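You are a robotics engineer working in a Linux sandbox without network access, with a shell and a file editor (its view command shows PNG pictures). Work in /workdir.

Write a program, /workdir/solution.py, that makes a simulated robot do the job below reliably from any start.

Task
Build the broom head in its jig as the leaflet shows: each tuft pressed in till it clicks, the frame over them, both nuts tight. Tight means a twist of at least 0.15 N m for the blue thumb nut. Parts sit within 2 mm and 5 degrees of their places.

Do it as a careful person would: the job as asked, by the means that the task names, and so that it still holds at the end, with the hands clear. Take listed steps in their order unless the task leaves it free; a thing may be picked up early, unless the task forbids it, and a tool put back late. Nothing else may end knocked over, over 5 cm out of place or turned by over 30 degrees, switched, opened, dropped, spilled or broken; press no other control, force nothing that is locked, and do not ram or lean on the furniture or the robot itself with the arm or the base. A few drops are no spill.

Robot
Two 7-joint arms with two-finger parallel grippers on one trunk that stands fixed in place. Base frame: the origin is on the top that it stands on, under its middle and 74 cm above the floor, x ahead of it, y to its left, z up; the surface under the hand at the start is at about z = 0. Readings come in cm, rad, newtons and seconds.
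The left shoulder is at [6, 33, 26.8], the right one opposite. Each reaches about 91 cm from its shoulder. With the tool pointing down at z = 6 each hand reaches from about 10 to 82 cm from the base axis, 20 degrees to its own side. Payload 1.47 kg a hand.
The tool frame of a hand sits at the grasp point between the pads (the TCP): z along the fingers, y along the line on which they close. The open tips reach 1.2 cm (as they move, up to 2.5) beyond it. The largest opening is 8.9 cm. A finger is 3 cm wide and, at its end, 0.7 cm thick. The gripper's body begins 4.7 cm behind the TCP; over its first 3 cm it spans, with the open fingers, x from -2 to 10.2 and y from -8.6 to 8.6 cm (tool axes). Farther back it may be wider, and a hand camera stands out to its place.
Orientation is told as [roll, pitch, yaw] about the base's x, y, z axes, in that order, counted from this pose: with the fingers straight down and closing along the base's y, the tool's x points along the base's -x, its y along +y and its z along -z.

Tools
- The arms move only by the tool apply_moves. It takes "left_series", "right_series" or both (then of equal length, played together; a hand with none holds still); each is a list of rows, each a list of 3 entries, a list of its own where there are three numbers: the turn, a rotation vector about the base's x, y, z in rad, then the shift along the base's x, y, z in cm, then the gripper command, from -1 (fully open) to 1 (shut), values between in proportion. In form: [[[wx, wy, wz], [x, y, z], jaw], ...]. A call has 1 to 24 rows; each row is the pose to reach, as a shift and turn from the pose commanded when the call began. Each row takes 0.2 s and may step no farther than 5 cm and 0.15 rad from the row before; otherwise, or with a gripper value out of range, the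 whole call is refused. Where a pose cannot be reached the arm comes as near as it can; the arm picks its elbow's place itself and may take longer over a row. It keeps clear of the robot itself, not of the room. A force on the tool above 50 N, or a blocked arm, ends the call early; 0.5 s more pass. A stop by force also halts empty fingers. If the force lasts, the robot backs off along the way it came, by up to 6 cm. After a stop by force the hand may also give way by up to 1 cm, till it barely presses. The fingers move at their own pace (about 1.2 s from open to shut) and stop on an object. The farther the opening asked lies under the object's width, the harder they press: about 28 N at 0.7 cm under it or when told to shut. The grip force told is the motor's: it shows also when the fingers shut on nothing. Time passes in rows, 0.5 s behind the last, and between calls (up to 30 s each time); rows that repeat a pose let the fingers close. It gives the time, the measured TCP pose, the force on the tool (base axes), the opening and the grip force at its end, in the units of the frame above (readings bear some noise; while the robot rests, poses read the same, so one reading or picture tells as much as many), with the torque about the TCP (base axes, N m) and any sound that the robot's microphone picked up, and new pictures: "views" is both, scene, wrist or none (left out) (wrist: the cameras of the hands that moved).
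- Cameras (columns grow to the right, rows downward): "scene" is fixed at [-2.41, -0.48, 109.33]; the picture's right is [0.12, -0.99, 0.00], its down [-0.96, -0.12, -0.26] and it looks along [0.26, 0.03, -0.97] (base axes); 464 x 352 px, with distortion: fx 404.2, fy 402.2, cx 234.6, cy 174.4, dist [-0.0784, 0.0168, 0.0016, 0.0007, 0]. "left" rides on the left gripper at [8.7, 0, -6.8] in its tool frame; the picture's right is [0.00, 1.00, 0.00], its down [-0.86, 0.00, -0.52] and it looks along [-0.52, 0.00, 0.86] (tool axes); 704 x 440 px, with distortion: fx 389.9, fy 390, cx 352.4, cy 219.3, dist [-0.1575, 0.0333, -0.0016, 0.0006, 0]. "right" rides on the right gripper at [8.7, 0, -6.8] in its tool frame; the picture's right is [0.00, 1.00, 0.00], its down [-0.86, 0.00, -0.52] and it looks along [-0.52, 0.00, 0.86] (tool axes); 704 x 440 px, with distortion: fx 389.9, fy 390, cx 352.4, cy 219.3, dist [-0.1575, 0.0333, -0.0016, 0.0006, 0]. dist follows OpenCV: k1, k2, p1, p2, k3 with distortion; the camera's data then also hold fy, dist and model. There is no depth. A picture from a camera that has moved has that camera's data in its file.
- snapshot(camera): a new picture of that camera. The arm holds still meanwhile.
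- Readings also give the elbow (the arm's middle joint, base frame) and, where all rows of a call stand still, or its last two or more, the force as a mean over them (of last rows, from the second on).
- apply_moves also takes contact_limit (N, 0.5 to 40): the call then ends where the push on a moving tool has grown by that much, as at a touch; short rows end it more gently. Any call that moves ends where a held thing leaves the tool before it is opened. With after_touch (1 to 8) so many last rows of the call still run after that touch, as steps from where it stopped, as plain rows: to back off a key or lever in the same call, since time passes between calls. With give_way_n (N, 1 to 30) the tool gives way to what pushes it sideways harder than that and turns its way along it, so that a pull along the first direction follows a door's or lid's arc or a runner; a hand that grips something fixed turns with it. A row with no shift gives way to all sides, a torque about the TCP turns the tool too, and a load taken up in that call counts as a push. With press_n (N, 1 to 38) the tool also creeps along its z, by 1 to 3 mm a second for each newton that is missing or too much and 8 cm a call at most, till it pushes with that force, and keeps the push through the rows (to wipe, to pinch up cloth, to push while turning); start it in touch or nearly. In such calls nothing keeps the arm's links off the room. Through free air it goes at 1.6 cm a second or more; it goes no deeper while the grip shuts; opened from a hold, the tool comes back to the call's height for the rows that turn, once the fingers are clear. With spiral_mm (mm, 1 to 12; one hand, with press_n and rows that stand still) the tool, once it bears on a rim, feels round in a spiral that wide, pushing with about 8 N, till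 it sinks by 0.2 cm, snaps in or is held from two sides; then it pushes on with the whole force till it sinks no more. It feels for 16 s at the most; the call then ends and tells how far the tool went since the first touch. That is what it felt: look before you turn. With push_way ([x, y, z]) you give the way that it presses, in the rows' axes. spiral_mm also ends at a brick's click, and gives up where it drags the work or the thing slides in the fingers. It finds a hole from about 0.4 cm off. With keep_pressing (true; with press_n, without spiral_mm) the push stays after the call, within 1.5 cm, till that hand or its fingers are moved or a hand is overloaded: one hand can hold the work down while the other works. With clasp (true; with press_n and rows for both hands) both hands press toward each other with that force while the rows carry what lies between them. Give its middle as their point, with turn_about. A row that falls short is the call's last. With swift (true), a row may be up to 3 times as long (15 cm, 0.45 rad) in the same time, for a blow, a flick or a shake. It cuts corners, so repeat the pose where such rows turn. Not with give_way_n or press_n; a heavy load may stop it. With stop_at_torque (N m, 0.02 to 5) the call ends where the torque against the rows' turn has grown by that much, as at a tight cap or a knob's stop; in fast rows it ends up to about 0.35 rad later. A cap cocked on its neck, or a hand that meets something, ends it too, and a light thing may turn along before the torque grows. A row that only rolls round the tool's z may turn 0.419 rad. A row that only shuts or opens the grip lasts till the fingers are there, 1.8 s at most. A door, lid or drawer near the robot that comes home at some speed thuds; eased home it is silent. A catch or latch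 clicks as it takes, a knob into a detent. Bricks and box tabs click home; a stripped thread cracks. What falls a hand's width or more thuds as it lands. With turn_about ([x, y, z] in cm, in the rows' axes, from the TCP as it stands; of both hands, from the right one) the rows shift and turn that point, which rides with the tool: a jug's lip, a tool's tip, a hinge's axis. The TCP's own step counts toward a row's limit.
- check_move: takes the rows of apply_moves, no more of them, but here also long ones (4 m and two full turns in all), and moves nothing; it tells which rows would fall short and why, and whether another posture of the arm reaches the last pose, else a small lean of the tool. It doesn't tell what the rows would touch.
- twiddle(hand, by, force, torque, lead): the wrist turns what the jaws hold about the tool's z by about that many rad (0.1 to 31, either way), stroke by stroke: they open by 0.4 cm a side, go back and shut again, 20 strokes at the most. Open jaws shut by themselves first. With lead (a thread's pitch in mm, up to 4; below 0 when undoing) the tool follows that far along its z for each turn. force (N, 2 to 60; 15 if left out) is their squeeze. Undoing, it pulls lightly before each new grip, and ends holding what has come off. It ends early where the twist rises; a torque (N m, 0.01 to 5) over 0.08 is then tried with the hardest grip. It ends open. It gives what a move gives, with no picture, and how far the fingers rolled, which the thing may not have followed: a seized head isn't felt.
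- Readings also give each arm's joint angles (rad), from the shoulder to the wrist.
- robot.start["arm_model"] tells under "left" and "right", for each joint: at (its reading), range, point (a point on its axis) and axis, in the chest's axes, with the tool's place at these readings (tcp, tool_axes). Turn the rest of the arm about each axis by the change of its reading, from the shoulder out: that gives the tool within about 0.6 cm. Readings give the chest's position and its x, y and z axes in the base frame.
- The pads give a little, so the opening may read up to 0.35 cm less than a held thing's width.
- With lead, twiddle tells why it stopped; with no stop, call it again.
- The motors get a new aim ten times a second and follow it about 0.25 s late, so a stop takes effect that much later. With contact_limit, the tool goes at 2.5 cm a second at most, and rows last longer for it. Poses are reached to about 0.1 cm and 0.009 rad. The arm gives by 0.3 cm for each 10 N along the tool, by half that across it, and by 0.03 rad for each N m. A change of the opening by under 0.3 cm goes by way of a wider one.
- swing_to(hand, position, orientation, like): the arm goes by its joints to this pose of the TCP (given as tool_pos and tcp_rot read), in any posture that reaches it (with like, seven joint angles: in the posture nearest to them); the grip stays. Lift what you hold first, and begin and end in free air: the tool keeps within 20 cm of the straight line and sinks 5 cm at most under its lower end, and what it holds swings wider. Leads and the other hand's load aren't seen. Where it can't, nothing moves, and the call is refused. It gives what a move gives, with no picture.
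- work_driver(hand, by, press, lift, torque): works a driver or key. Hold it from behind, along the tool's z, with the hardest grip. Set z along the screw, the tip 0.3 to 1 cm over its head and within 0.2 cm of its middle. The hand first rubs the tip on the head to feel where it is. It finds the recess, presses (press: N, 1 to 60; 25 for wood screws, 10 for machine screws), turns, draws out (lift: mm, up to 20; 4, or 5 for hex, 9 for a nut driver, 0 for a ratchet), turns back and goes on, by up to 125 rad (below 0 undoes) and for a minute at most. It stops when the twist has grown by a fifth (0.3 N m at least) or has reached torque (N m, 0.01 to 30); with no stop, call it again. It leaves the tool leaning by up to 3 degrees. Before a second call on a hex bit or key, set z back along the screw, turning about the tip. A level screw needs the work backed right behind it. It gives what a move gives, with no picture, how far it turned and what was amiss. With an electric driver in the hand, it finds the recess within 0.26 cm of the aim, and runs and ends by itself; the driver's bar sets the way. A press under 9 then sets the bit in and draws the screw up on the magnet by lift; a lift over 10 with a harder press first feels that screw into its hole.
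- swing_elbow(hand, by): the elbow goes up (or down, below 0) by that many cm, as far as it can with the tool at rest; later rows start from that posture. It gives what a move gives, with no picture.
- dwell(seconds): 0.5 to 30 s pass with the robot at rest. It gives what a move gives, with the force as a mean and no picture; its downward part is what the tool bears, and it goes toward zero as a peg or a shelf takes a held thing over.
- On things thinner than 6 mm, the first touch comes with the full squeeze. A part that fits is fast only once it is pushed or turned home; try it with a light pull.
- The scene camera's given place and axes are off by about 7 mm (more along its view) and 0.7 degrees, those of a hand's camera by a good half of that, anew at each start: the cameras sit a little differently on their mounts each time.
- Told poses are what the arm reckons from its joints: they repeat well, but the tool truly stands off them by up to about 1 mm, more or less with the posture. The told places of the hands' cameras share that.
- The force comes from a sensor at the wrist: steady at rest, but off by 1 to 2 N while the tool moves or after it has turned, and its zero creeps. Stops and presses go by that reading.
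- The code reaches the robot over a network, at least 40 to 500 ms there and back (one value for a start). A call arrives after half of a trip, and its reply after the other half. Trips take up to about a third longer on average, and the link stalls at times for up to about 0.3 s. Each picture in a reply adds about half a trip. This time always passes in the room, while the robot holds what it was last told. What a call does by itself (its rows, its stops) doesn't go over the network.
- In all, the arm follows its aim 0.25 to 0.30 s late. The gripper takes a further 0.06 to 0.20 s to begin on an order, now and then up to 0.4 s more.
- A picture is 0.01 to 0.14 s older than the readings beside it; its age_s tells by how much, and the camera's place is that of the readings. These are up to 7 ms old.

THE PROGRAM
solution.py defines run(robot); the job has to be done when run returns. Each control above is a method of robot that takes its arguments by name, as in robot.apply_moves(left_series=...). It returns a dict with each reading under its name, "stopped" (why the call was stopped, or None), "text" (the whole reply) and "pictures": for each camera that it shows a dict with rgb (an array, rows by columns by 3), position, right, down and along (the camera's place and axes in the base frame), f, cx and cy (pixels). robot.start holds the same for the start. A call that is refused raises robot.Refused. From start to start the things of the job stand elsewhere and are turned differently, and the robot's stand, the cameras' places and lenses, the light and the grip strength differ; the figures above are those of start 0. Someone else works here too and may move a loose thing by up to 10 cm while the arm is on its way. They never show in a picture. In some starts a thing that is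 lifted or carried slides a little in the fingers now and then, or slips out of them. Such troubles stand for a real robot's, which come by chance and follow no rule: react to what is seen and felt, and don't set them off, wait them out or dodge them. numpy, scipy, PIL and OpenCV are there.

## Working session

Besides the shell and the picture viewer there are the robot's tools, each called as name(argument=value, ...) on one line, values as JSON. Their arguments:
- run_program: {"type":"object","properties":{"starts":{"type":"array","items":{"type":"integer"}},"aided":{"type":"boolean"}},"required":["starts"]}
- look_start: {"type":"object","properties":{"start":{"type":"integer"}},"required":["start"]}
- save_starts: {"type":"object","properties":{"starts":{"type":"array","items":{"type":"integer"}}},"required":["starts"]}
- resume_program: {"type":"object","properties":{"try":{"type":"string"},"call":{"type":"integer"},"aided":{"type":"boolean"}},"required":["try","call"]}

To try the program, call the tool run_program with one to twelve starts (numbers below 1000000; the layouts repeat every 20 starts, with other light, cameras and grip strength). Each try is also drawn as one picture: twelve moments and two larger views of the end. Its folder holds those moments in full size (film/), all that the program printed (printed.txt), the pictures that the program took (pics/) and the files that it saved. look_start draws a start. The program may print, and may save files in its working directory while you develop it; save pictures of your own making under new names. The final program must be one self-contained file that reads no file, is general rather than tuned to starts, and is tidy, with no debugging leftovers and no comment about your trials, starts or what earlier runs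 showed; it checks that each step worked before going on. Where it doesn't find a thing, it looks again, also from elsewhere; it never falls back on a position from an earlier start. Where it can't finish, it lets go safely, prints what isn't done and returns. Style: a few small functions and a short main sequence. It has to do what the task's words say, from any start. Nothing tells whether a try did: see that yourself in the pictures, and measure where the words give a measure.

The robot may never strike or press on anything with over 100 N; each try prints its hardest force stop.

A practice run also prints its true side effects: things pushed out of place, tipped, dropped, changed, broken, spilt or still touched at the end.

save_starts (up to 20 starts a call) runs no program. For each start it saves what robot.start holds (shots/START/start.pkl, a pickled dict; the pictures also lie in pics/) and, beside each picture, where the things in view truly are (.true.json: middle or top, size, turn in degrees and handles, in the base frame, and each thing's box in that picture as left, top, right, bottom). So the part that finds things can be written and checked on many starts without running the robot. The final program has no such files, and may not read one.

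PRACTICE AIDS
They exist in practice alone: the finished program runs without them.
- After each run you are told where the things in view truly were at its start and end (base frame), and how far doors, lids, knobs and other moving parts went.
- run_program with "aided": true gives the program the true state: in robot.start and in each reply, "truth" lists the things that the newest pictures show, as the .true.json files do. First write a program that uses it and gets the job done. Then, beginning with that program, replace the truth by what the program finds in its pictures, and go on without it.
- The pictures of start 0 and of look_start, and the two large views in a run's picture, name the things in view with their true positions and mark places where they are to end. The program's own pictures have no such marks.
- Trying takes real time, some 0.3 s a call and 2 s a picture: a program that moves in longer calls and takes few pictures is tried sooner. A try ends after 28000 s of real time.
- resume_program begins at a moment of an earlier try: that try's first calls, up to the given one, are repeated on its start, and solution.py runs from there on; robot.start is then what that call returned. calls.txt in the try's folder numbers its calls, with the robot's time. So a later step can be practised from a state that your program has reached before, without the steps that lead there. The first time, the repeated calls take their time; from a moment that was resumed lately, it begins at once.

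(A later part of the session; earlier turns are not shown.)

```bash
cd /workdir && sed -n 1,470p solution.py
```

```text
"""Builds the broom head in its jig: eight tufts, the clamp frame and two thumb nuts.

Lengths are in cm, angles in rad. A pose is a 4 x 4 matrix, in the base frame unless told otherwise.
"""
from contextlib import suppress
from dataclasses import dataclass, replace
from functools import cache
from itertools import chain, islice, product, takewhile

import cv2
import numpy as np
from scipy import ndimage
from scipy.spatial.transform import Rotation

QUARTER = np.pi / 2
AHEAD, UP = np.array([1.0, 0.0, 0.0]), np.array([0.0, 0.0, 1.0])
FINGERS_DOWN = np.diag([-1.0, 1.0, -1.0, 1.0])
FLIP = np.diag([1.0, -1.0, -1.0, 1.0])
FULL_OPENING = 8.9
TRAVEL_Z = 27.0     # a carried tuft clears the seated ones, and the wrist stays under the shelf


class Trouble(Exception):
    """A step did not work."""


# ---------------------------------------------------------------- geometry

def shift(x=0.0, y=0.0, z=0.0):
    pose = np.eye(4)
    pose[:3, 3] = x, y, z
    return pose


def turn(x=0.0, y=0.0, z=0.0):
    pose = np.eye(4)
    pose[:3, :3] = cv2.Rodrigues(np.array([x, y, z], float))[0]
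    return pose


def inverse(pose):
    return np.linalg.inv(pose)


def moved(pose, points):
    return np.asarray(points) @ pose[:3, :3].T + pose[:3, 3]


def nudge(step):
    """The pose made of a shift and a rotation vector."""
    return shift(*step[:3]) @ turn(*step[3:])


def offset(start, end):
    """The shift and the rotation vector from one pose to another, in base axes."""
    return end[:3, 3] - start[:3, 3], Rotation.from_matrix(end[:3, :3] @ start[:3, :3].T).as_rotvec()


def near(one, other, distance, angle):
    gap, twist = offset(one, other)
    return np.linalg.norm(gap) <= distance and np.linalg.norm(twist) <= angle


def lean(axis):
    """The rotation vector that tips the vertical onto this axis."""
    cross = np.cross(UP, axis)
    sine = np.linalg.norm(cross)
    return cross / max(sine, 1e-9) * np.arctan2(sine, axis[2])


def heading(pose):
    return np.arctan2(-pose[0, 1], pose[1, 1])


def turned(pose, twist):
    """The pose after a turn on the spot, about base axes."""
    return shift(*pose[:3, 3]) @ turn(*twist) @ shift(*-pose[:3, 3]) @ pose


def upright(pose):
    return turned(pose, -lean(pose[:3, 2]))


def raised(pose):
    return shift(z=max(0, TRAVEL_Z - pose[2, 3])) @ pose


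def wrist(tool):
    return moved(tool, [0, 0, -25])


def tool_at(x, y, z, yaw):
    return shift(x, y, z) @ turn(z=yaw) @ FINGERS_DOWN


# ---------------------------------------------------------------- shapes

def lattice(low, high, spacing):
    axes = [np.linspace(a, b, int(np.ceil((b - a) / spacing)) + 1) for a, b in zip(low, high)]
    return np.stack(np.meshgrid(*axes, indexing="ij"), -1).reshape(-1, 3)


def box(*spans):
    """The corners of a box; a single number spans from minus to plus that much."""
    return np.array(list(product(*[(-s, s) if np.isscalar(s) else s for s in spans])), float)


def drum(radius, *heights):
    angles = np.arange(16) * np.pi / 8
    return np.array([[radius * np.cos(a), radius * np.sin(a), z] for a in angles for z in heights])


def twins(solid):
    return [solid, solid * [1, -1, 1]]


class Shape:
    """Convex solids, each given by its corners. Flat things show best by their top faces and the holes in them."""

    def __init__(self, name, colour, solids, faces=None, holes=()):
        self.name, self.colour, self.solids = name, colour, solids
        self.faces, self.holes = faces or solids, holes
        self.corners = np.vstack(solids)

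    def distance(self, points):
        """How far the points lie outside the boxes round the solids; below 0 inside."""
        nearest = np.inf
        for solid in self.solids:
            beyond = np.maximum(solid.min(0) - points, points - solid.max(0))
            nearest = np.minimum(nearest, np.linalg.norm(beyond.clip(0), axis=-1) + beyond.max(-1).clip(None, 0))
        return nearest


@dataclass(eq=False)
class Thing:
    shape: Shape
    pose: np.ndarray

    @property
    def place(self):
        return self.pose[:3, 3]

    @property
    def axis(self):
        return self.pose[:3, 2]

    @property
    def corners(self):
        return moved(self.pose, self.shape.corners)

    @property
    def bottom(self):
        return self.corners[:, 2].min()

    def distance(self, points):
        return self.shape.distance(moved(inverse(self.pose), points))


SOCKETS = 2.6 * (np.arange(8) - 3.5)
STUDS = (14.2, -14.2)
BLOCK_BOTTOM, BLOCK_TOP, PAD_TOP, STUD_TOP, BOARD_TOP = 6.2, 7.9, 8.2, 11.1, 0.9
FRAME_REST = 3.4    # the height of the frame's middle where it waits on the jig

TUFT_FOOT = [box(0.79, 0.79, (-4.3, -3.3)), box(1.18, 1.88, (-3.3, -3.0)), box(0.88, 0.88, (-3.0, -1.8))]
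BRISTLES = np.vstack([box(0.76, 0.76, (-1.8,)), box(1.06, 1.18, (4.2,))])
YELLOW_TUFT, BLACK_TUFT = (Shape(colour + " tuft", colour, TUFT_FOOT + [box(1.12, 1.25, (-1.8, 4.3))],
                                 TUFT_FOOT + [BRISTLES]) for colour in ("yellow", "black"))
NUT = Shape("thumb nut", "blue", [drum(1.2, -1, 0.94)], holes=[drum(0.4, 1), drum(0.4, -1)])
FRAME = Shape("clamp frame", "white",
              [box(rail, 15.6, 0.6) for rail in ((1.45, 2.3), (-2.3, -1.45))] + twins(box(2.3, (10.5, 15.6), 0.6)),
              [box(2.32, 15.6, (0.55,))], [box(1.41, 10.45, (0.47,))])
BLOCK = Shape("broom block", "red",
              [box(2.5, 15.8, (BLOCK_BOTTOM, BLOCK_TOP))] + twins(box(2.5, (10.6, 15.8), (BLOCK_BOTTOM, PAD_TOP))),
              [box(2.53, 10.7, (BLOCK_TOP,))] + twins(box(2.5, (10.7, 15.7), (PAD_TOP,))),
              [box(0.84, 0.84, (BLOCK_TOP - 0.1,)) + [0, y, 0] for y in SOCKETS])
UNDER_BLOCK = Shape("space under the block", None, [box(2.9, 11, (0, BLOCK_BOTTOM))])
HOLDERS = Shape("tuft board", "black",
                [box(1.3, 1.3, (BOARD_TOP, 1.9)) + [x, y, 0] for x in (-1.5, 5.5) for y in (-4, 4)]
                + [box((-7.8, -7.2), 0.3, (BOARD_TOP, 1.9))])
BOARD = Shape("tuft board", None, [box(10.5, 8.5, (0, BOARD_TOP))])
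LEAFLET_FOOT = Shape("leaflet", "white", [box((0, 2), 21, (0, 1))])
LEAFLET = Shape("leaflet", "white", [box((0.53 * z, 19.5), 21.3, (0, z + 2.5)) for z in range(0, 26, 2)],
                [np.vstack([box((0,), 21, (0.1,)), box((14,), 21, (26.4,))])])
JIG = Shape("jig", None, [box((-14, 6), 16.5, (0, 1.6)), box(1.6, 1.6, (0, BLOCK_BOTTOM))]
            + twins(box((-12.7, -6.3), (11.4, 12.6), (0, FRAME_REST - 0.6)))
            + twins(box(3.5, (10.7, 16.5), (0, 6.8))) + twins(box(0.4, (13.8, 14.6), (0, STUD_TOP))))
BENCH_TOP = Shape("bench top", None, [box(200, 200, (-9, 0))])
# The walls with the shelf, and the washing tub, as they lie round the jig.
WALLS = Shape("walls", None, [box((34, 60), 200, 200), box(200, (-90, -69), 200), box((1, 60), 200, (65, 200))])
TUB = Shape("washing tub", "blue", [box((-12.5, 13.5), (48.5, 77.5), (0, 7))])
# The camera post, with the berth that a forearm has to give it, and the feet of the two arms.
ROBOT = Shape("robot", None, [box((-9, 5), 5, (0, 30)), box((-9, 8.5), 8.5, (30, 100))]
              + twins(box((1, 11), (28, 38), (0, 34))) + twins(box((-0.5, 12.5), (26.5, 39.5), (0, 1.5))))
RESTING_HAND = Shape("resting hand", None, [box(10, 10, (-34, 2))])


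def fingertip(opening):
    """How far the fingers reach beyond the TCP."""
    return np.interp(opening, [3.2, 5, 7, FULL_OPENING], [2.4, 2.2, 1.8, 1.2])


def fingers(opening):
    finger = [box(1.6, (0, 0.7), (-4, 0)), box(0.9, (0, 1.5), (-5, -0.8)), box(0.9, (0, 2.6), (-5.5, -4.1))]
    return Shape("fingers", None,
                 [twin for part in finger for twin in twins(part + [0, opening / 2, fingertip(opening)])])


@cache
def hand_points(opening):
    """Points that fill the gripper with its links, camera and wrist, in the tool frame."""
    body = [box(3.2, 5.8, (-8, -4.4)), box(4.4, 5.8, (-16, -8)), box(5, 5, (-30, -16)),
            box((3, 11.8), 2.6, (-10.5, -5.6)), box((-6, -4), 2.5, (-13.6, -9))]
    links = twins(box(1.2, (4, opening / 2 + 3.4), (-5, -2.6))) + twins(box(1, (5, opening / 3 + 5.9), (-10, -4)))
    low_tips = [solid + [0, 0, fingertip(opening - 2) - fingertip(opening)] for solid in fingers(opening).solids]
    return np.vstack([lattice(solid.min(0), solid.max(0), spacing)
                      for solids, spacing in ((low_tips, 0.8), (links, 1.5), (body, 2.5)) for solid in solids])


# ---------------------------------------------------------------- vision

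# Each colour with the mix of red, green and blue in which it stands out from its surroundings.
TINTS = {"yellow": (0, 1, -1.4), "black": (-1, 0, 0), "blue": (-1, 0, 0.85), "white": (0, 0, 1), "red": (1.2, -0.9, 0)}
CELL = 0.5
ON_THE_LEVEL = np.array([2, 2, 0, 0, 0, 0.4])
ACROSS_THE_ROW = np.array([0.25, 0, 0, 0, 0, 0.01])
ANY_WAY = np.array([2, 2, 2, 0.4, 0.4, 0.4])
UNTURNED = np.array([2, 2, 2, 0, 0, 0])
IN_THE_HAND = np.array([0.15, 0.2, 0.12, 0.005, 0.02, 0.01])
MOUNT_PLAY = np.array([0.4, 0.4, 0.4, 0.008, 0.008, 0.008])


def split_colours(rgb):
    """For each colour, how surely each pixel has it, from 0 to 1."""
    r, g, b = np.moveaxis(rgb + 0.04, 2, 0)
    margins = {"yellow": np.minimum((g - 1.4 * b) / r - 0.25, 1.1 - g / r),
               "black": np.min([0.31 - r + 0.45 * b, 0.6 - b, 0.08 - g + r], 0),
               "blue": np.minimum(0.77 - r / b, b - 0.25),
               "white": np.minimum(0.24 - abs(b / r - 1), g - 0.55),
               "red": np.minimum((r + b - 2 * g) / r - 0.27, 0.8 - b / r)}
    return {colour: np.clip(0.5 + 7 * margin, 0, 1) for colour, margin in margins.items()}


def sample(image, pixels, outside=0):
    return cv2.remap(image, pixels.astype(np.float32), None, cv2.INTER_LINEAR, borderValue=outside)


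class View:
    """A picture from a hand camera."""

    def __init__(self, arm, picture):
        self.picture, self.mount = picture, arm.mount
        self.told = shift(*picture["position"])
        self.told[:3, :3] = np.transpose([picture["right"], picture["down"], picture["along"]])
        rgb = cv2.GaussianBlur(picture["rgb"].astype(np.float32), (0, 0), 0.8)
        self.rgb = rgb / np.float32(np.percentile(rgb[..., 0], 75))
        self.fingers = self.cover([Thing(fingers(arm.width), arm.pose)], margin=7)

    def local(self, points):
        return moved(inverse(self.told @ self.mount.pose), points)

    def project(self, points):
        local = self.local(points)
        x, y = np.moveaxis(local[..., :2] / local[..., 2:].clip(0.5), -1, 0)
        k1, k2, p1, p2, _ = self.picture["dist"]
        square = np.minimum(x * x + y * y, 2.5)
        gain = 1 + square * (k1 + k2 * square) + 2 * (p1 * y + p2 * x)
        return np.stack([(x * gain + p2 * square) * self.picture["f"] + self.picture["cx"],
                         (y * gain + p1 * square) * self.picture["fy"] + self.picture["cy"]], -1)

    def shows(self, place, things):
        """Whether the place is in the picture, and not behind the fingers or one of the things."""
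        sight = np.linspace(place, self.told[:3, 3], 40)[2:]
        return (sample(self.fingers, self.project([[place]]), outside=1).item() == 0
                and all(thing.distance(sight).min() > 0 for thing in things))

    def contour(self, corners):
        """Points round the outline of a convex solid, clockwise in the picture."""
        local = self.local(corners)
        flat = (local[:, :2] / local[:, 2:].clip(0.5)).astype(np.float32)
        ring = corners[cv2.convexHull(flat, returnPoints=False)[:, 0]]
        sides = np.roll(ring, -1, 0) - ring
        counts = (np.linalg.norm(sides, axis=1) / 0.35).astype(int) + 1
        shares = np.concatenate([np.arange(count) / count for count in counts])
        return ring.repeat(counts, 0) + sides.repeat(counts, 0) * shares[:, None]

    def fill(self, rings):
        mask = np.zeros(self.rgb.shape[:2], np.uint8)
        for ring in rings:
            cv2.fillPoly(mask, [np.round(self.project(ring).clip(-5000, 5000)).astype(np.int32)], 1)
        return mask

    def cover(self, things, margin):
        """1 where the things show in the picture, or within so many pixels of them."""
        rings = [self.contour(moved(thing.pose, solid)) for thing in things for solid in thing.shape.solids]
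        return cv2.dilate(self.fill(rings), np.ones((2 * margin + 1,) * 2))

    def edges(self, thing, reach, hidden):
        """Points of the thing's visible outline, their outward directions and where the picture has that edge."""
        faces = [self.contour(moved(thing.pose, face)) for face in thing.shape.faces]
        eye = moved(inverse(thing.pose), self.told[:3, 3])
        rings = faces + [self.contour(moved(thing.pose, hole))[::-1] for hole in thing.shape.holes
                         if eye[2] * np.sign(hole[0, 2]) > 0.3 * np.linalg.norm(eye)]
        starts, ends = np.vstack(rings), np.vstack([np.roll(ring, -1, 0) for ring in rings])
        outward = (self.project(ends) - self.project(starts)) @ [[0, -1], [1, 0]]
        outward /= np.linalg.norm(outward, axis=1, keepdims=True) + 1e-9
        points = (starts + ends) / 2
        steps = np.arange(-reach - 3, reach + 4)
        lines = self.project(points)[:, None] + steps[:, None] * outward[:, None]
        inner = sample(self.fill(faces), lines[:, steps == 2])[:, 0] > 0.5
        inner[sum(map(len, faces)):] = False
        shown = ~inner & ~sample(hidden, lines[:, abs(steps) <= 3], outside=1).any(1)

        rgb = sample(self.rgb, lines)
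        tint, colours = rgb @ TINTS[thing.shape.colour], split_colours(rgb)
        own = colours[thing.shape.colour]
        if thing.shape is NUT:      # its flanks look black under a light from above
            own = np.maximum(own, colours["black"] / 2)
        fall = -np.gradient(tint, axis=1)
        before, here, after = fall[:, 2:-4], fall[:, 3:-3], fall[:, 4:-2]
        strength = here * (here > before) * (here >= after) * own[:, :-6] * (1 - 0.6 * own[:, 6:])
        best = np.arange(len(points)), (strength / (1 + (steps[3:-3] / reach) ** 2)).argmax(1)
        miss = best[1] - reach + (after - before)[best] / (2 * (2 * here - before - after)[best]).clip(1e-6)
        miss[strength[best] < 0.012] = np.nan
        return moved(inverse(thing.pose), points[shown]), outward[shown], miss[shown]


def refine(freedom, views, covers=(), reaches=(12, 8, 5, 3, 2), pivot=None):
    """Moves things, and camera mounts, till the outlines lie on the edges in the views.

    freedom tells for each how far it may well be off, along and about the base's or the pivot's axes.
    Returns the share of the outline that then matches.
    """
    hidden = [np.maximum(view.fingers, view.cover(covers, margin=3)) for view in views]
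    guesses = {thing: thing.pose for thing in freedom}
    spread = np.concatenate(list(freedom.values()))

    def put(steps):
        for (thing, guess), step in zip(guesses.items(), (steps * spread).reshape(-1, 6)):
            axes = shift(*guess[:3, 3]) if pivot is None else pivot
            thing.pose = axes @ nudge(step) @ inverse(axes) @ guess

    def outline(steps):
        put(steps)
        return np.concatenate([(view.project(moved(thing.pose, points)) * outward).sum(1)
                               for view, thing, points, outward, _ in edges])

    steps = np.zeros(len(spread))
    for reach in reaches:
        edges = [(view, thing, *view.edges(thing, reach, mask))
                 for view, mask in zip(views, hidden) for thing in freedom if thing.shape]
        miss = np.concatenate([edge[-1] for edge in edges])
        found, miss = np.isfinite(miss), np.nan_to_num(miss)
        level = outline(steps)
        slopes = np.transpose([(outline(steps + tick) - level) * 1e3 for tick in np.eye(len(steps)) / 1e3])
        change = 0 * steps
        for _ in range(6):
            weighted = slopes.T * found / (1 + (3 * (miss - slopes @ change) / reach) ** 2) ** 2
            change = np.linalg.solve(weighted @ slopes + 4 * np.eye(len(steps)), weighted @ miss - 4 * steps)
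        steps = steps + change
        put(steps)
    return (found * np.exp(-2 * ((miss - slopes @ change) / reach) ** 2)).sum() / (len(miss) + 5)


def spins(count, span=np.pi):
    return [turn(z=span * k / count) for k in range(count)]


def attitudes(shape):
    """How a part may rest: the turns to try, the height of its middle where known, and turns that look alike."""
    if shape is NUT:
        return [(spins(1), None, spins(1) + [spin @ turn(y=QUARTER) for spin in spins(4)])]
    if shape is FRAME:
        return [(spins(60), FRAME_REST, [shift(y=along) for along in (0, 1, -1, 2, -2)]),
                ([spin @ turn(y=QUARTER) for spin in spins(48)], None, [turn(), FLIP]),
                ([spin @ turn(x=tip) for spin in spins(48) for tip in np.arange(-6, 7) * 0.07], None,
                 [turn(y=roll) for roll in np.arange(4) * QUARTER / 2])]
    return [(spins(6), 4.7, spins(4)),
            ([spin @ turn(y=tip) @ roll
              for spin in spins(24, 2 * np.pi) for tip in np.arange(7) * 0.31 for roll in spins(2)],
             None, [flip @ roll for flip in (turn(), FLIP) for roll in spins(4)])]


def come_to_rest(part):
    """Rounds a fitted pose: right side up where both sides are alike, and flat where it all but is."""
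    if part.shape in (NUT, FRAME) and part.pose[2, 2] < 0:
        part.pose = part.pose @ FLIP
    if part.shape is NUT:
        part.pose = part.pose @ turn(z=np.arctan2(part.pose[2, 1], part.pose[2, 0]))
    flat = Thing(part.shape, upright(part.pose))
    slope = abs(flat.corners - part.corners).max()
    if slope < 0.3:
        part.pose = flat.pose
        for support in (0, BOARD_TOP, FRAME_REST - 0.6):
            if abs(part.bottom - support) < 0.35:
                part.pose = shift(z=support - part.bottom) @ part.pose
    elif part.shape is FRAME and slope < 1.1:       # the pads will level it by its high rail
        part.pose = shift(z=1.6 * abs(part.pose[2, 0])) @ flat.pose
    return part


def keep_face(nut, earlier):
    """The two faces of a nut look alike, so its top is taken to be on the side where it was before."""
    alike = [part for part in earlier if part.shape is NUT and near(part.pose, nut.pose, 6, np.inf)]
    before = min(alike, key=lambda part: np.linalg.norm(part.place - nut.place), default=nut)
    if before.axis @ nut.axis < 0:
        nut.pose = nut.pose @ FLIP


class Search:
    """Finds things in a set of views, from the places over the bench on whose colour the views agree."""

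    def __init__(self, views, low, high, head=()):
        self.views, self.known = views, []
        self.dice = np.random.default_rng(0)
        self.places = np.moveaxis(np.mgrid[low[0]:high[0]:CELL, low[1]:high[1]:CELL, CELL / 2:17:CELL], 0, -1)
        self.tops = np.zeros(self.places.shape[:2])     # how high a part can rest at each place
        self.share = {colour: np.zeros(self.places.shape[:3], np.float32) for colour in TINTS}
        seen = np.full(self.places.shape[:3], 0.5, np.float32)
        for view in views:
            behind_head = view.cover(head, margin=2)
            for row, slab in enumerate(self.places):
                pixels = view.project(slab)
                shown = sample(1 - view.fingers, pixels) > sample(behind_head, pixels) * (slab[..., 2] < BLOCK_BOTTOM)
                seen[row] += shown
                for colour, sureness in split_colours(sample(view.rgb, pixels)).items():
                    self.share[colour][row] += sureness * shown
        for hits in self.share.values():
            hits /= seen

    def blank(self, thing, margin, colours=None):
        reach = np.ptp(thing.corners[:, 0]) + margin
        for colour, row in product(colours or [thing.shape.colour],
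                                   np.flatnonzero(abs(self.places[:, 0, 0, 0] - thing.corners[:, 0].mean()) < reach)):
            cells = self.share[colour][row] > 0.2
            self.share[colour][row, cells] *= thing.distance(self.places[row, cells]) > margin

    def note(self, thing):
        """Takes the thing as known: nothing else can be where it is."""
        self.known.append(thing)
        self.blank(thing, 0.2, TINTS)
        if thing.shape not in (ROBOT, WALLS, TUB):
            low, high = thing.corners.min(0) - 3, thing.corners.max(0) + 3
            about = ((low < self.places[:, :, 0]) & (self.places[:, :, 0] < high))[..., :2].all(-1)
            self.tops = np.maximum(self.tops, about * thing.corners[:, 2].max())
        return thing

    def match(self, shape, turns, height=None):
        """The shape in the pose in which it covers most of its colour and has least of it round about."""
        probes = np.random.default_rng(0).uniform(shape.corners.min(0) - [1.5, 1.5, 0],
                                                  shape.corners.max(0) + [1.5, 1.5, 0], (3000, 3))
        gaps = shape.distance(probes)
        probes = np.vstack([probes[gaps.argmin()], probes[gaps < -0.15][:59], probes[abs(gaps - 1) < 0.3][:40]])
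        weights = np.repeat([1 / 60, -1 / 40], [60, 40])

        share = self.share[shape.colour]
        contrast = share - 0.7 * ndimage.uniform_filter(share, 13)
        if height is None:
            contrast[self.places[..., 2] > self.tops[..., None] + np.ptp(shape.corners[:, 2]) + 2] = -1
        else:
            contrast[abs(self.places[..., 2] - probes[0, 2] - height) > CELL / 2] = -1
        likely = np.unravel_index(np.argpartition(-contrast, 3000, axis=None)[:3000], share.shape)
        padded = np.pad(share, [(0, 40), (0, 0), (0, 20)])
        strides = np.array(padded.strides) // padded.itemsize
        seeds, levels = strides @ likely, self.places[likely][:, 2]
        highest = self.tops[likely[:2]] + 1.5 if height is None else np.inf
        scores = np.zeros((len(turns), len(seeds)))
        for score, way in zip(scores, turns):
            cells = np.rint(moved(way, probes - probes[0]) / CELL).astype(int) @ strides
            bottoms = levels + moved(way, shape.corners - probes[0])[:, 2].min()
            resting = (-2 * CELL < bottoms) & (bottoms < highest)
```

```bash
cd /workdir && sed -n 471,900p solution.py
```

```text
            score[resting] = padded.take(seeds[resting, None] + cells, mode="clip") @ weights
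        way, seed = np.unravel_index(scores.argmax(), scores.shape)
        pose = shift(*self.places[likely][seed]) @ turns[way] @ shift(*-probes[0])
        pose[2, 3] = pose[2, 3] if height is None else height
        return Thing(shape, pose)

    def fixture(self, shape, height=0.0, about=0.0, play=0.5):
        return self.match(shape, [turn(z=about + yaw) for yaw in np.arange(-play, play + 0.01, 0.025)], height)

    def best_of(self, rivals, reaches):
        return max(rivals, key=lambda rival: refine({rival: ON_THE_LEVEL}, self.views, reaches=reaches))

    def possible(self, part, slack=0.0):
        """Whether the part rests on something, and is neither in the bench nor in another thing."""
        borne = any(thing.distance(part.corners).min() < 1.2 + slack
                    for thing in self.known if thing.shape not in (ROBOT, WALLS))
        apart = all(thing.distance(part.place) > -slack
                    for thing in self.known if part.shape is not FRAME or thing.shape is LEAFLET)
        return borne and apart and part.bottom > -0.5 - slack

    def fit(self, guess, lookalikes, rounds):
        """The best fit to the edges from the guess and from poses round it, and how good it is."""
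        views = [view for view in self.views if view.shows(guess.place, [] if guess.shape is FRAME else self.known)]
        best, record = guess, 0
        if len(views) < 2 or not self.possible(guess, slack=1):
            return best, record
        for jolt in [0] + [np.array([0.7, 0.7, 1.2, 0.2, 0.2, 0.2])] * (rounds - 1):
            for rival in [Thing(best.shape, best.pose @ other @ nudge(self.dice.normal(size=6) * jolt))
                          for other in lookalikes]:
                fit = refine({rival: ANY_WAY}, views, reaches=(8, 8, 6, 4, 3)) * self.possible(rival)
                if fit > record:
                    best, record = rival, fit
            if record > 0.62:
                break
        fit = refine({best: ANY_WAY}, views, reaches=(4, 3, 2, 2)) * self.possible(best)
        return come_to_rest(best), fit * len(views) / (len(views) + 1)

    def parts(self, shape, count, earlier):
        """Up to so many parts of this shape: first those that stand, then that lie, then that show badly."""
        found, unsure = [], []
        for turns, height, lookalikes in attitudes(shape):
            whole = self.share[shape.colour].copy()
            for _ in range(count - len(found) + 6):
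                if len(found) == count:
                    return found
                guess = self.match(shape, turns, height)
                part, fit = self.fit(guess, lookalikes, rounds=1 if height else 6)
                self.blank(guess, 0.7)
                if fit > 0.5:
                    found.append(self.note(part))
                else:
                    unsure.append((part, fit))
            self.share[shape.colour] = whole
            for part in found:
                self.blank(part, 1.2)
        unsure += [self.fit(replace(part), spins(1), rounds=6) for part in earlier if part.shape is shape]
        for part, fit in sorted(unsure, key=lambda pair: -pair[1]):
            if fit > 0.3 and len(found) < count and all(other.distance(part.place) > 0.5 for other in found):
                found.append(self.note(part))
        return found


# ---------------------------------------------------------------- arms

class Arm:
    """One arm with its gripper and hand camera."""

    def __init__(self, robot, name):
        self.robot, self.name = robot, name
        self.side = 1 if name == "left" else -1
        self.model = robot.start["arm_model"][name]
        self.chest = shift(*robot.start["chest position"])
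        self.shoulder = moved(self.chest, self.model["point"][0])
        self.rest = tool_at(35, 38 * self.side, TRAVEL_Z, 1.9 * self.side)
        self.mount = Thing(None, np.eye(4))     # how the camera sits off its told place
        self.opening = FULL_OPENING
        self.heard_click = False
        self.failures = []      # the tool's poses in grasps that failed
        self.read(robot.start)

    @property
    def resting(self):
        return near(self.pose, self.rest, 3, 0.1)

    def read(self, reply):
        roll, pitch, yaw = reply[self.name + "_tcp_rot"]
        self.pose = (shift(*reply[self.name + "_tool_pos"])
                     @ turn(z=yaw) @ turn(y=pitch) @ turn(x=roll) @ FINGERS_DOWN)
        self.force = np.array(reply[self.name + "_force"])
        self.twist = reply[self.name + "_ft_torque"][2]
        self.width = reply[self.name + "_grip_width"]
        self.joints = np.array(reply[self.name + "_joint angles"])
        self.heard_click |= "snap" in (reply.get("heard") or "")
        self.stopped = reply["stopped"] or ""

    def order(self, control, **arguments):
        """Runs one of the robot's controls. False if it stopped early."""
        try:
            self.read(control(**arguments))
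        except self.robot.Refused as refusal:
            raise Trouble(f"the {self.name} arm refused a move: {refusal}") from None
        return not self.stopped

    def chain(self, joints):
        """The tool's pose, and the places and axes of the joints, at these joint angles."""
        pose, places, axes = self.chest, [], []
        for angle, point, axis in zip(joints - self.model["at"], self.model["point"], self.model["axis"]):
            pose = pose @ shift(*point) @ turn(*angle * np.array(axis)) @ shift(*-np.array(point))
            places.append(moved(pose, point))
            axes.append(pose[:3, :3] @ axis)
        tool = shift(*self.model["tcp"])
        tool[:3, :3] = np.transpose(self.model["tool_axes"])
        return pose @ tool, np.array(places), np.array(axes)

    def posture(self, goal):
        """The joint angles that come nearest to the goal with the elbow upright, that is with the third joint at 0."""
        out = wrist(goal) - self.shoulder
        bearing = np.arctan2(out[1], out[0])
        roll = self.side * (heading(goal) - bearing) % (2 * np.pi) - np.pi
        low, high = np.transpose(self.model["range"]) + [[0.05], [-0.05]]
        joints = np.clip([-self.side * bearing, -0.2, 0, 2.2, 0, 1.1, roll], low, high)
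        for _ in range(12):
            tool, places, axes = self.chain(joints)
            gap, twist = offset(tool, goal)
            slopes = np.c_[np.cross(axes, tool[:3, 3] - places), 20 * axes]
            slopes[2] = 0
            step = np.linalg.solve(slopes @ slopes.T + np.eye(7), slopes @ np.r_[gap, 20 * twist])
            joints = np.clip(joints + step / max(1, 2 * abs(step).max()), low, high)
        return joints

    def stretch(self, goal):
        return np.linalg.norm((wrist(goal) - self.shoulder)[:2])

    def is_steady(self, goal):
        """Whether the elbow stays put on the way down. With the arm folded or the wrist straight it swings far out."""
        return self.stretch(goal) > 27 and self.posture(goal)[5] > 0.25

    def play(self, poses, **options):
        """Runs through the poses, one a row. False if the robot stopped early."""
        jaw = 1 - 2 * self.opening / FULL_OPENING
        for first in range(0, len(poses), 24):
            steps = [offset(self.pose, pose) for pose in poses[first:first + 24]]
            options[self.name + "_series"] = [[twist.tolist(), gap.tolist(), jaw] for gap, twist in steps]
            if not self.order(self.robot.apply_moves, views="none", **options):
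                return False
        return True

    def line(self, goal, step=4.0, angle=0.13):
        gap, twist = offset(self.pose, goal)
        count = int(max(np.linalg.norm(gap) / step, np.linalg.norm(twist) / angle)) + 1
        return [shift(*gap * share) @ turned(self.pose, twist * share) for share in np.arange(1, count + 1) / count]

    def slide(self, goal, step=4.0, **options):
        if not self.play(self.line(goal, step), **options):
            raise Trouble(f"the {self.name} hand was {self.stopped}")

    def settle(self, goal):
        for _ in range(3):
            if not near(self.pose, goal, 0.025, 0.003):
                self.slide(goal, step=1.0)
        if not near(self.pose, goal, 0.3, 0.03):
            raise Trouble(f"the {self.name} hand falls short")

    def swing(self, goal, splits=2):
        """Goes to the goal by the joints; in two halves if the whole way is refused. False if it stopped early."""
        joints, angles = self.posture(goal), Rotation.from_matrix((goal @ FINGERS_DOWN)[:3, :3]).as_euler("xyz")
        try:
            return self.order(self.robot.swing_to, hand=self.name, position=goal[:3, 3].tolist(),
                              orientation=angles.tolist(), like=joints.tolist())
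        except Trouble:
            if splits == 0:
                raise
        halfway = self.chain((self.joints + joints) / 2)[0]
        halfway[2, 3] = TRAVEL_Z
        return self.swing(halfway, splits - 1) and self.swing(goal, splits - 1)

    def travel(self, goal):
        """Goes up, over and down to the goal."""
        if abs(self.pose[2, 3] - TRAVEL_Z) > 2:
            self.slide(shift(z=TRAVEL_Z - self.pose[2, 3]) @ self.pose)
        if self.swing(raised(goal)):
            self.slide(goal, step=2.5)
        if self.stopped or not near(self.pose, goal, 0.6, 0.04):
            raise Trouble(f"the {self.name} hand did not get there. {self.stopped}")

    def touch_down(self, depth, force, step=0.1):
        """Sinks slowly by so much, or till it bears on something with that force."""
        self.play(self.line(shift(z=-depth) @ self.pose, step), contact_limit=force)

    def grip(self, opening):
        self.opening = opening
        self.play([self.pose])

    def look(self):
        self.play([self.pose])
        return View(self, self.robot.snapshot(camera=self.name)["pictures"][self.name])


# ---------------------------------------------------------------- the bench

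# Where a hand looks from: x and y from the block, and the yaw in degrees; mirrored for the right hand.
LOOKOUTS = [(-14, 0, 0), (-4, -6, 90), (5, 0, 180), (-4, 10, 270),
            (4, 42, 255), (8, 30, 180), (-2, 22, 100), (-8, 26, 45)]
KIT = {FRAME: 1, YELLOW_TUFT: 4, BLACK_TUFT: 4, NUT: 2}


class Bench:
    """The two arms and all that they have seen."""

    def __init__(self, robot):
        self.arms = [Arm(robot, "left"), Arm(robot, "right")]
        self.block = None
        self.room = [Thing(ROBOT, np.eye(4)), Thing(BENCH_TOP, np.eye(4))]
        self.fixtures, self.loose = [], []
        self.mounted = []       # with poses in the block's frame
        self.surveys = 0
        self.grasp = None

    def on_block(self, seat):
        return Thing(seat.shape, self.block.pose @ seat.pose)

    def is_at(self, part, seat, height):
        """Whether the part is right over its seat, and no higher than this."""
        gap = part.place - self.on_block(seat).place
        return np.linalg.norm(gap[:2]) < 0.6 and -1 < gap[2] < height

    def head(self):
        return [self.block, *map(self.on_block, self.mounted)]

    def things(self):
        return self.room + [Thing(JIG, self.block.pose)] + self.head() + self.fixtures + self.loose

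    def clear_hands(self):
        """Sends both hands to rest; one that finds the other in its way gets a second turn."""
        for arm in self.arms * 2:
            if not arm.resting:
                with suppress(Trouble):
                    arm.travel(arm.rest)

    def bring(self, arm, goal):
        for other in self.arms:
            if other is not arm and not other.resting:
                other.travel(other.rest)
        arm.travel(goal)

    def reaches(self, arm, goal):
        """Whether the arm gets down to the goal with its links clear of the room and of the other arm."""
        sinks = goal[2, 3] < TRAVEL_Z
        if arm.stretch(goal) > 66 or (sinks and not arm.is_steady(goal)):
            return False
        blocks = self.room + [Thing(RESTING_HAND, other.rest) for other in self.arms if other is not arm]
        for pose in goal, raised(goal):
            reached, joints, _ = arm.chain(arm.posture(pose))
            strayed_elbow = joints[2:4] + [0, 2.5 * arm.side * sinks, 0]
            forearm = np.vstack([strayed_elbow, joints[2:], np.linspace(joints[3], joints[4], 8)])
            if not near(reached, pose, 0.05, 0.005) or min(thing.distance(forearm).min() for thing in blocks) < 6.5:
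                return False
        return True

    def look_round(self, arm, lookouts):
        views = []
        for x, y, yaw in lookouts:
            goal = tool_at(*self.block.place[:2] + [x, arm.side * y], TRAVEL_Z + 1, arm.side * np.radians(yaw))
            if self.reaches(arm, goal):
                self.bring(arm, goal)
                arm.opening = FULL_OPENING
                views.append(arm.look())
        return views

    def find_block(self):
        for arm, y in product(self.arms, (2, 20)):
            with suppress(Trouble):
                self.bring(arm, tool_at(26, arm.side * y, TRAVEL_Z, 0))
                view = arm.look()
                block = Search([view], (10, -45), (65, 45)).fixture(BLOCK)
                if refine({block: ON_THE_LEVEL + 0.02}, [view], reaches=(20, 14, 10, 8)) > 0.3:
                    return Thing(BLOCK, shift(*block.place[:2]))
        raise Trouble("the broom block is nowhere to be seen")

    def track_head(self, views, freedom, held=()):
        """Brings the head's place up to date, by the block or, once that is covered, by the frame."""
        head = list(map(self.on_block, self.mounted))
        marker = next((thing for thing in head if thing.shape is FRAME), Thing(BLOCK, self.block.pose))
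        seat = inverse(self.block.pose) @ marker.pose
        covers = [*held, *(thing for thing in head if thing is not marker)]
        if refine({marker: freedom}, views, covers, reaches=(12, 8, 5, 3, 3)) < 0.3:
            raise Trouble("the broom head is not where it was")
        self.block.pose = marker.pose @ inverse(seat)

    def calibrate(self, search):
        """Finds the empty block and, from how it and the frame show from all sides, how the cameras sit."""
        self.block = search.fixture(BLOCK)
        freedom = {self.block: ON_THE_LEVEL, search.fixture(FRAME, FRAME_REST): ON_THE_LEVEL}
        freedom.update({arm.mount: MOUNT_PLAY for arm in self.arms})
        if refine(freedom, search.views, reaches=(20, 14, 10, 6, 4, 3, 2)) < 0.3:
            raise Trouble("the broom block does not show clearly")

    def place_room(self):
        """Takes the walls' places from the jig's, and gives each hand a resting place between them."""
        self.room[2:] = Thing(WALLS, self.block.pose), Thing(TUB, self.block.pose)
        for arm in self.arms:
            out = np.clip(arm.side * self.block.place[1] + 55, 38, 58)
            arm.rest = tool_at(50 - 0.4 * out, arm.side * out, TRAVEL_Z, 2 * arm.side)

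    def part_at(self, seat, views, freedom=ANY_WAY):
        """The part that the views show on or just over the seat, or None."""
        place = self.on_block(seat)
        others = [self.on_block(other) for other in self.mounted if other is not seat]
        covers = others if seat.shape is FRAME else [thing for thing in others if thing.shape is seat.shape]
        views = [view for view in views if seat.shape is FRAME or view.shows(place.place, others)]
        part = Thing(seat.shape, shift(z=0.4) @ place.pose)
        if views and refine({part: freedom}, views, covers) > 0.4 and self.is_at(part, seat, 3):
            return come_to_rest(part)
        return None

    def find_fixtures(self, search, earlier):
        """Finds the leaflet and the two tuft boards. Colour alone leaves it open which edge or holder is which."""
        foot = search.fixture(LEAFLET_FOOT).pose
        leaflets = [Thing(LEAFLET, foot @ shift(x, y)) for x in (-0.5, -16.5) for y in (0, 4, -4)]
        leaflets += [thing for thing in earlier if thing.shape is LEAFLET]
        self.fixtures = [search.note(search.best_of(leaflets, (24, 16, 10, 6, 4)))]
        search.blank(self.fixtures[0], 1.5)
        for _ in range(2):
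            guess = search.fixture(HOLDERS, about=heading(self.block.pose), play=0.2).pose
            rivals = [Thing(HOLDERS, guess @ shift(x, y)) for x in (0, 7, -7) for y in (0, 8, -8)]
            rivals += [thing for thing in earlier if thing.shape is HOLDERS and near(thing.pose, guess, 15, np.inf)]
            holders = search.best_of(rivals, (8, 4, 2))
            self.fixtures += [search.note(holders), Thing(BOARD, holders.pose)]

    def find_all(self, search, seat):
        earlier, self.fixtures = self.fixtures + self.loose, []
        self.loose = list(filter(None, [self.part_at(seat, search.views)]))
        for thing in self.things():
            search.note(thing)
        search.blank(Thing(ROBOT, np.eye(4)), 2.5, TINTS)
        search.blank(Thing(TUB, self.block.pose @ np.diag([1, 1, 3, 1])), 1.2)
        self.find_fixtures(search, earlier)
        for shape, count in KIT.items():
            self.loose += search.parts(shape, count - sum(part.shape is shape for part in self.mounted + self.loose),
                                       earlier)
        for part in self.loose:
            if part.shape is NUT:
                keep_face(part, earlier)

    def survey(self, seat):
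        """Looks the bench over with both hands, each time from other places, and finds all that is on it."""
        if self.block is None:
            self.block = self.find_block()
            self.place_room()
        elsewhere = np.array([2, 5, 30]) * (0, 1, -1, 2)[self.surveys % 4]
        self.surveys += 1
        views = [view for arm in self.arms for view in self.look_round(arm, LOOKOUTS + elsewhere)]
        area = (0, self.block.place[1] - 69), self.block.place[:2] + [34, 62]
        if self.mounted:
            self.track_head(views, ON_THE_LEVEL / 8)
        else:
            self.calibrate(Search(views, *area))
            self.place_room()
        self.find_all(Search(views, *area, self.head()), seat)


# ---------------------------------------------------------------- grasp planning

CLEARANCE = 0.12
SQUEEZE = 0.9
SLANTS = np.radians(np.linspace(-60, 60, 17))
# Where a part may sit on the pads: how far from their middle line and how far in from their tips.
PAD_SPOTS = list(product((0, 0.5, -0.5, 1, -1, 1.4, -1.4), (1.6, 1, 0.6, 0.3, 0, -0.3)))
# How far a part may be drawn from under the block, and how much it may pitch and yaw for each cm of that.
WAYS_OUT = list(product([sign * out for out in np.arange(1, 5.1, 0.5) for sign in (1, -1)],
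                        (0, 0.05, -0.05), (0, 0.1, -0.1, 0.2, -0.2)))


@dataclass
class Grasp:
    part: Thing
    hold: np.ndarray    # the tool's pose in the part's frame
    width: float
    effort: float
    room: float = 0.9   # how much wider the fingers open
    arm: Arm = None

    @property
    def opening(self):
        return self.width + self.room

    @property
    def shut(self):
        """The opening that squeezes the part, also once it has turned square to the pads."""
        return min(self.width, 4.6 if self.part.shape is FRAME else 2.45) - SQUEEZE

    @property
    def holds(self):
        return self.arm.opening == self.shut and self.shut + 0.45 < self.arm.width < self.width + 0.45

    @property
    def held(self):
        return Thing(self.part.shape, self.arm.pose @ inverse(self.hold))


def mounting_grasps(part):
    """Grasps from straight above. On a tuft the fingers sit off its middle, to stay clear of its neighbour."""
    if part.axis[2] < 0.8:
        return []
    if part.shape is NUT:
        return [Grasp(part, spin @ tool_at(0, 0, height, 0), 2.4, effort)
                for spin in spins(16, 2 * np.pi) for height, effort in ((1.75, 0), (2.6, 2))]
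    hold, width = (tool_at(0, 0, 2.0, QUARTER), 4.6) if part.shape is FRAME else (tool_at(-0.6, 0, 3.8, 0), 2.45)
    return [Grasp(part, spin @ hold, width, 0) for spin in spins(2, 2 * np.pi)]


def square_pinches(shape):
    """Where two pads can pinch a shape: the point between them, the line of closing, the width and the effort."""
    if shape is NUT:
        return ([(0 * UP, spin[:3, 1], 2.4, 0) for spin in spins(12, 2 * np.pi)]
                + [(0 * UP, end, 2.0, 0) for end in (UP, -UP)])
    if shape is FRAME:
        ways = [(0, AHEAD, 4.6), (1.9, AHEAD, 0.9), (-1.9, AHEAD, 0.9), (1.9, UP, 1.2), (-1.9, UP, 1.2)]
        return [((x, y, 0), sign * normal, width, abs(y) / 3)
                for (x, normal, width), y, sign in product(ways, (0, 7, -7, 13, -13), (1, -1))]
    return [(height * UP, spin[:3, 1], width, (3.2 - height) / 2)
            for height in (3.2, 1.2, -0.6) for spin, width in zip(spins(4, 2 * np.pi), [2.45, 2.25] * 2)]


def awkward_pinches(shape):
    """Pinches on the very ends of a tuft, or askew to its faces. They will do to draw it out of a tight corner."""
    if shape in (NUT, FRAME):
        return []
    ways = [(4, turn(), 2.45), (-4, turn(), 1.6)]
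    for height, sign in product((3.2, 1.2, -0.6), (1, -1)):
```

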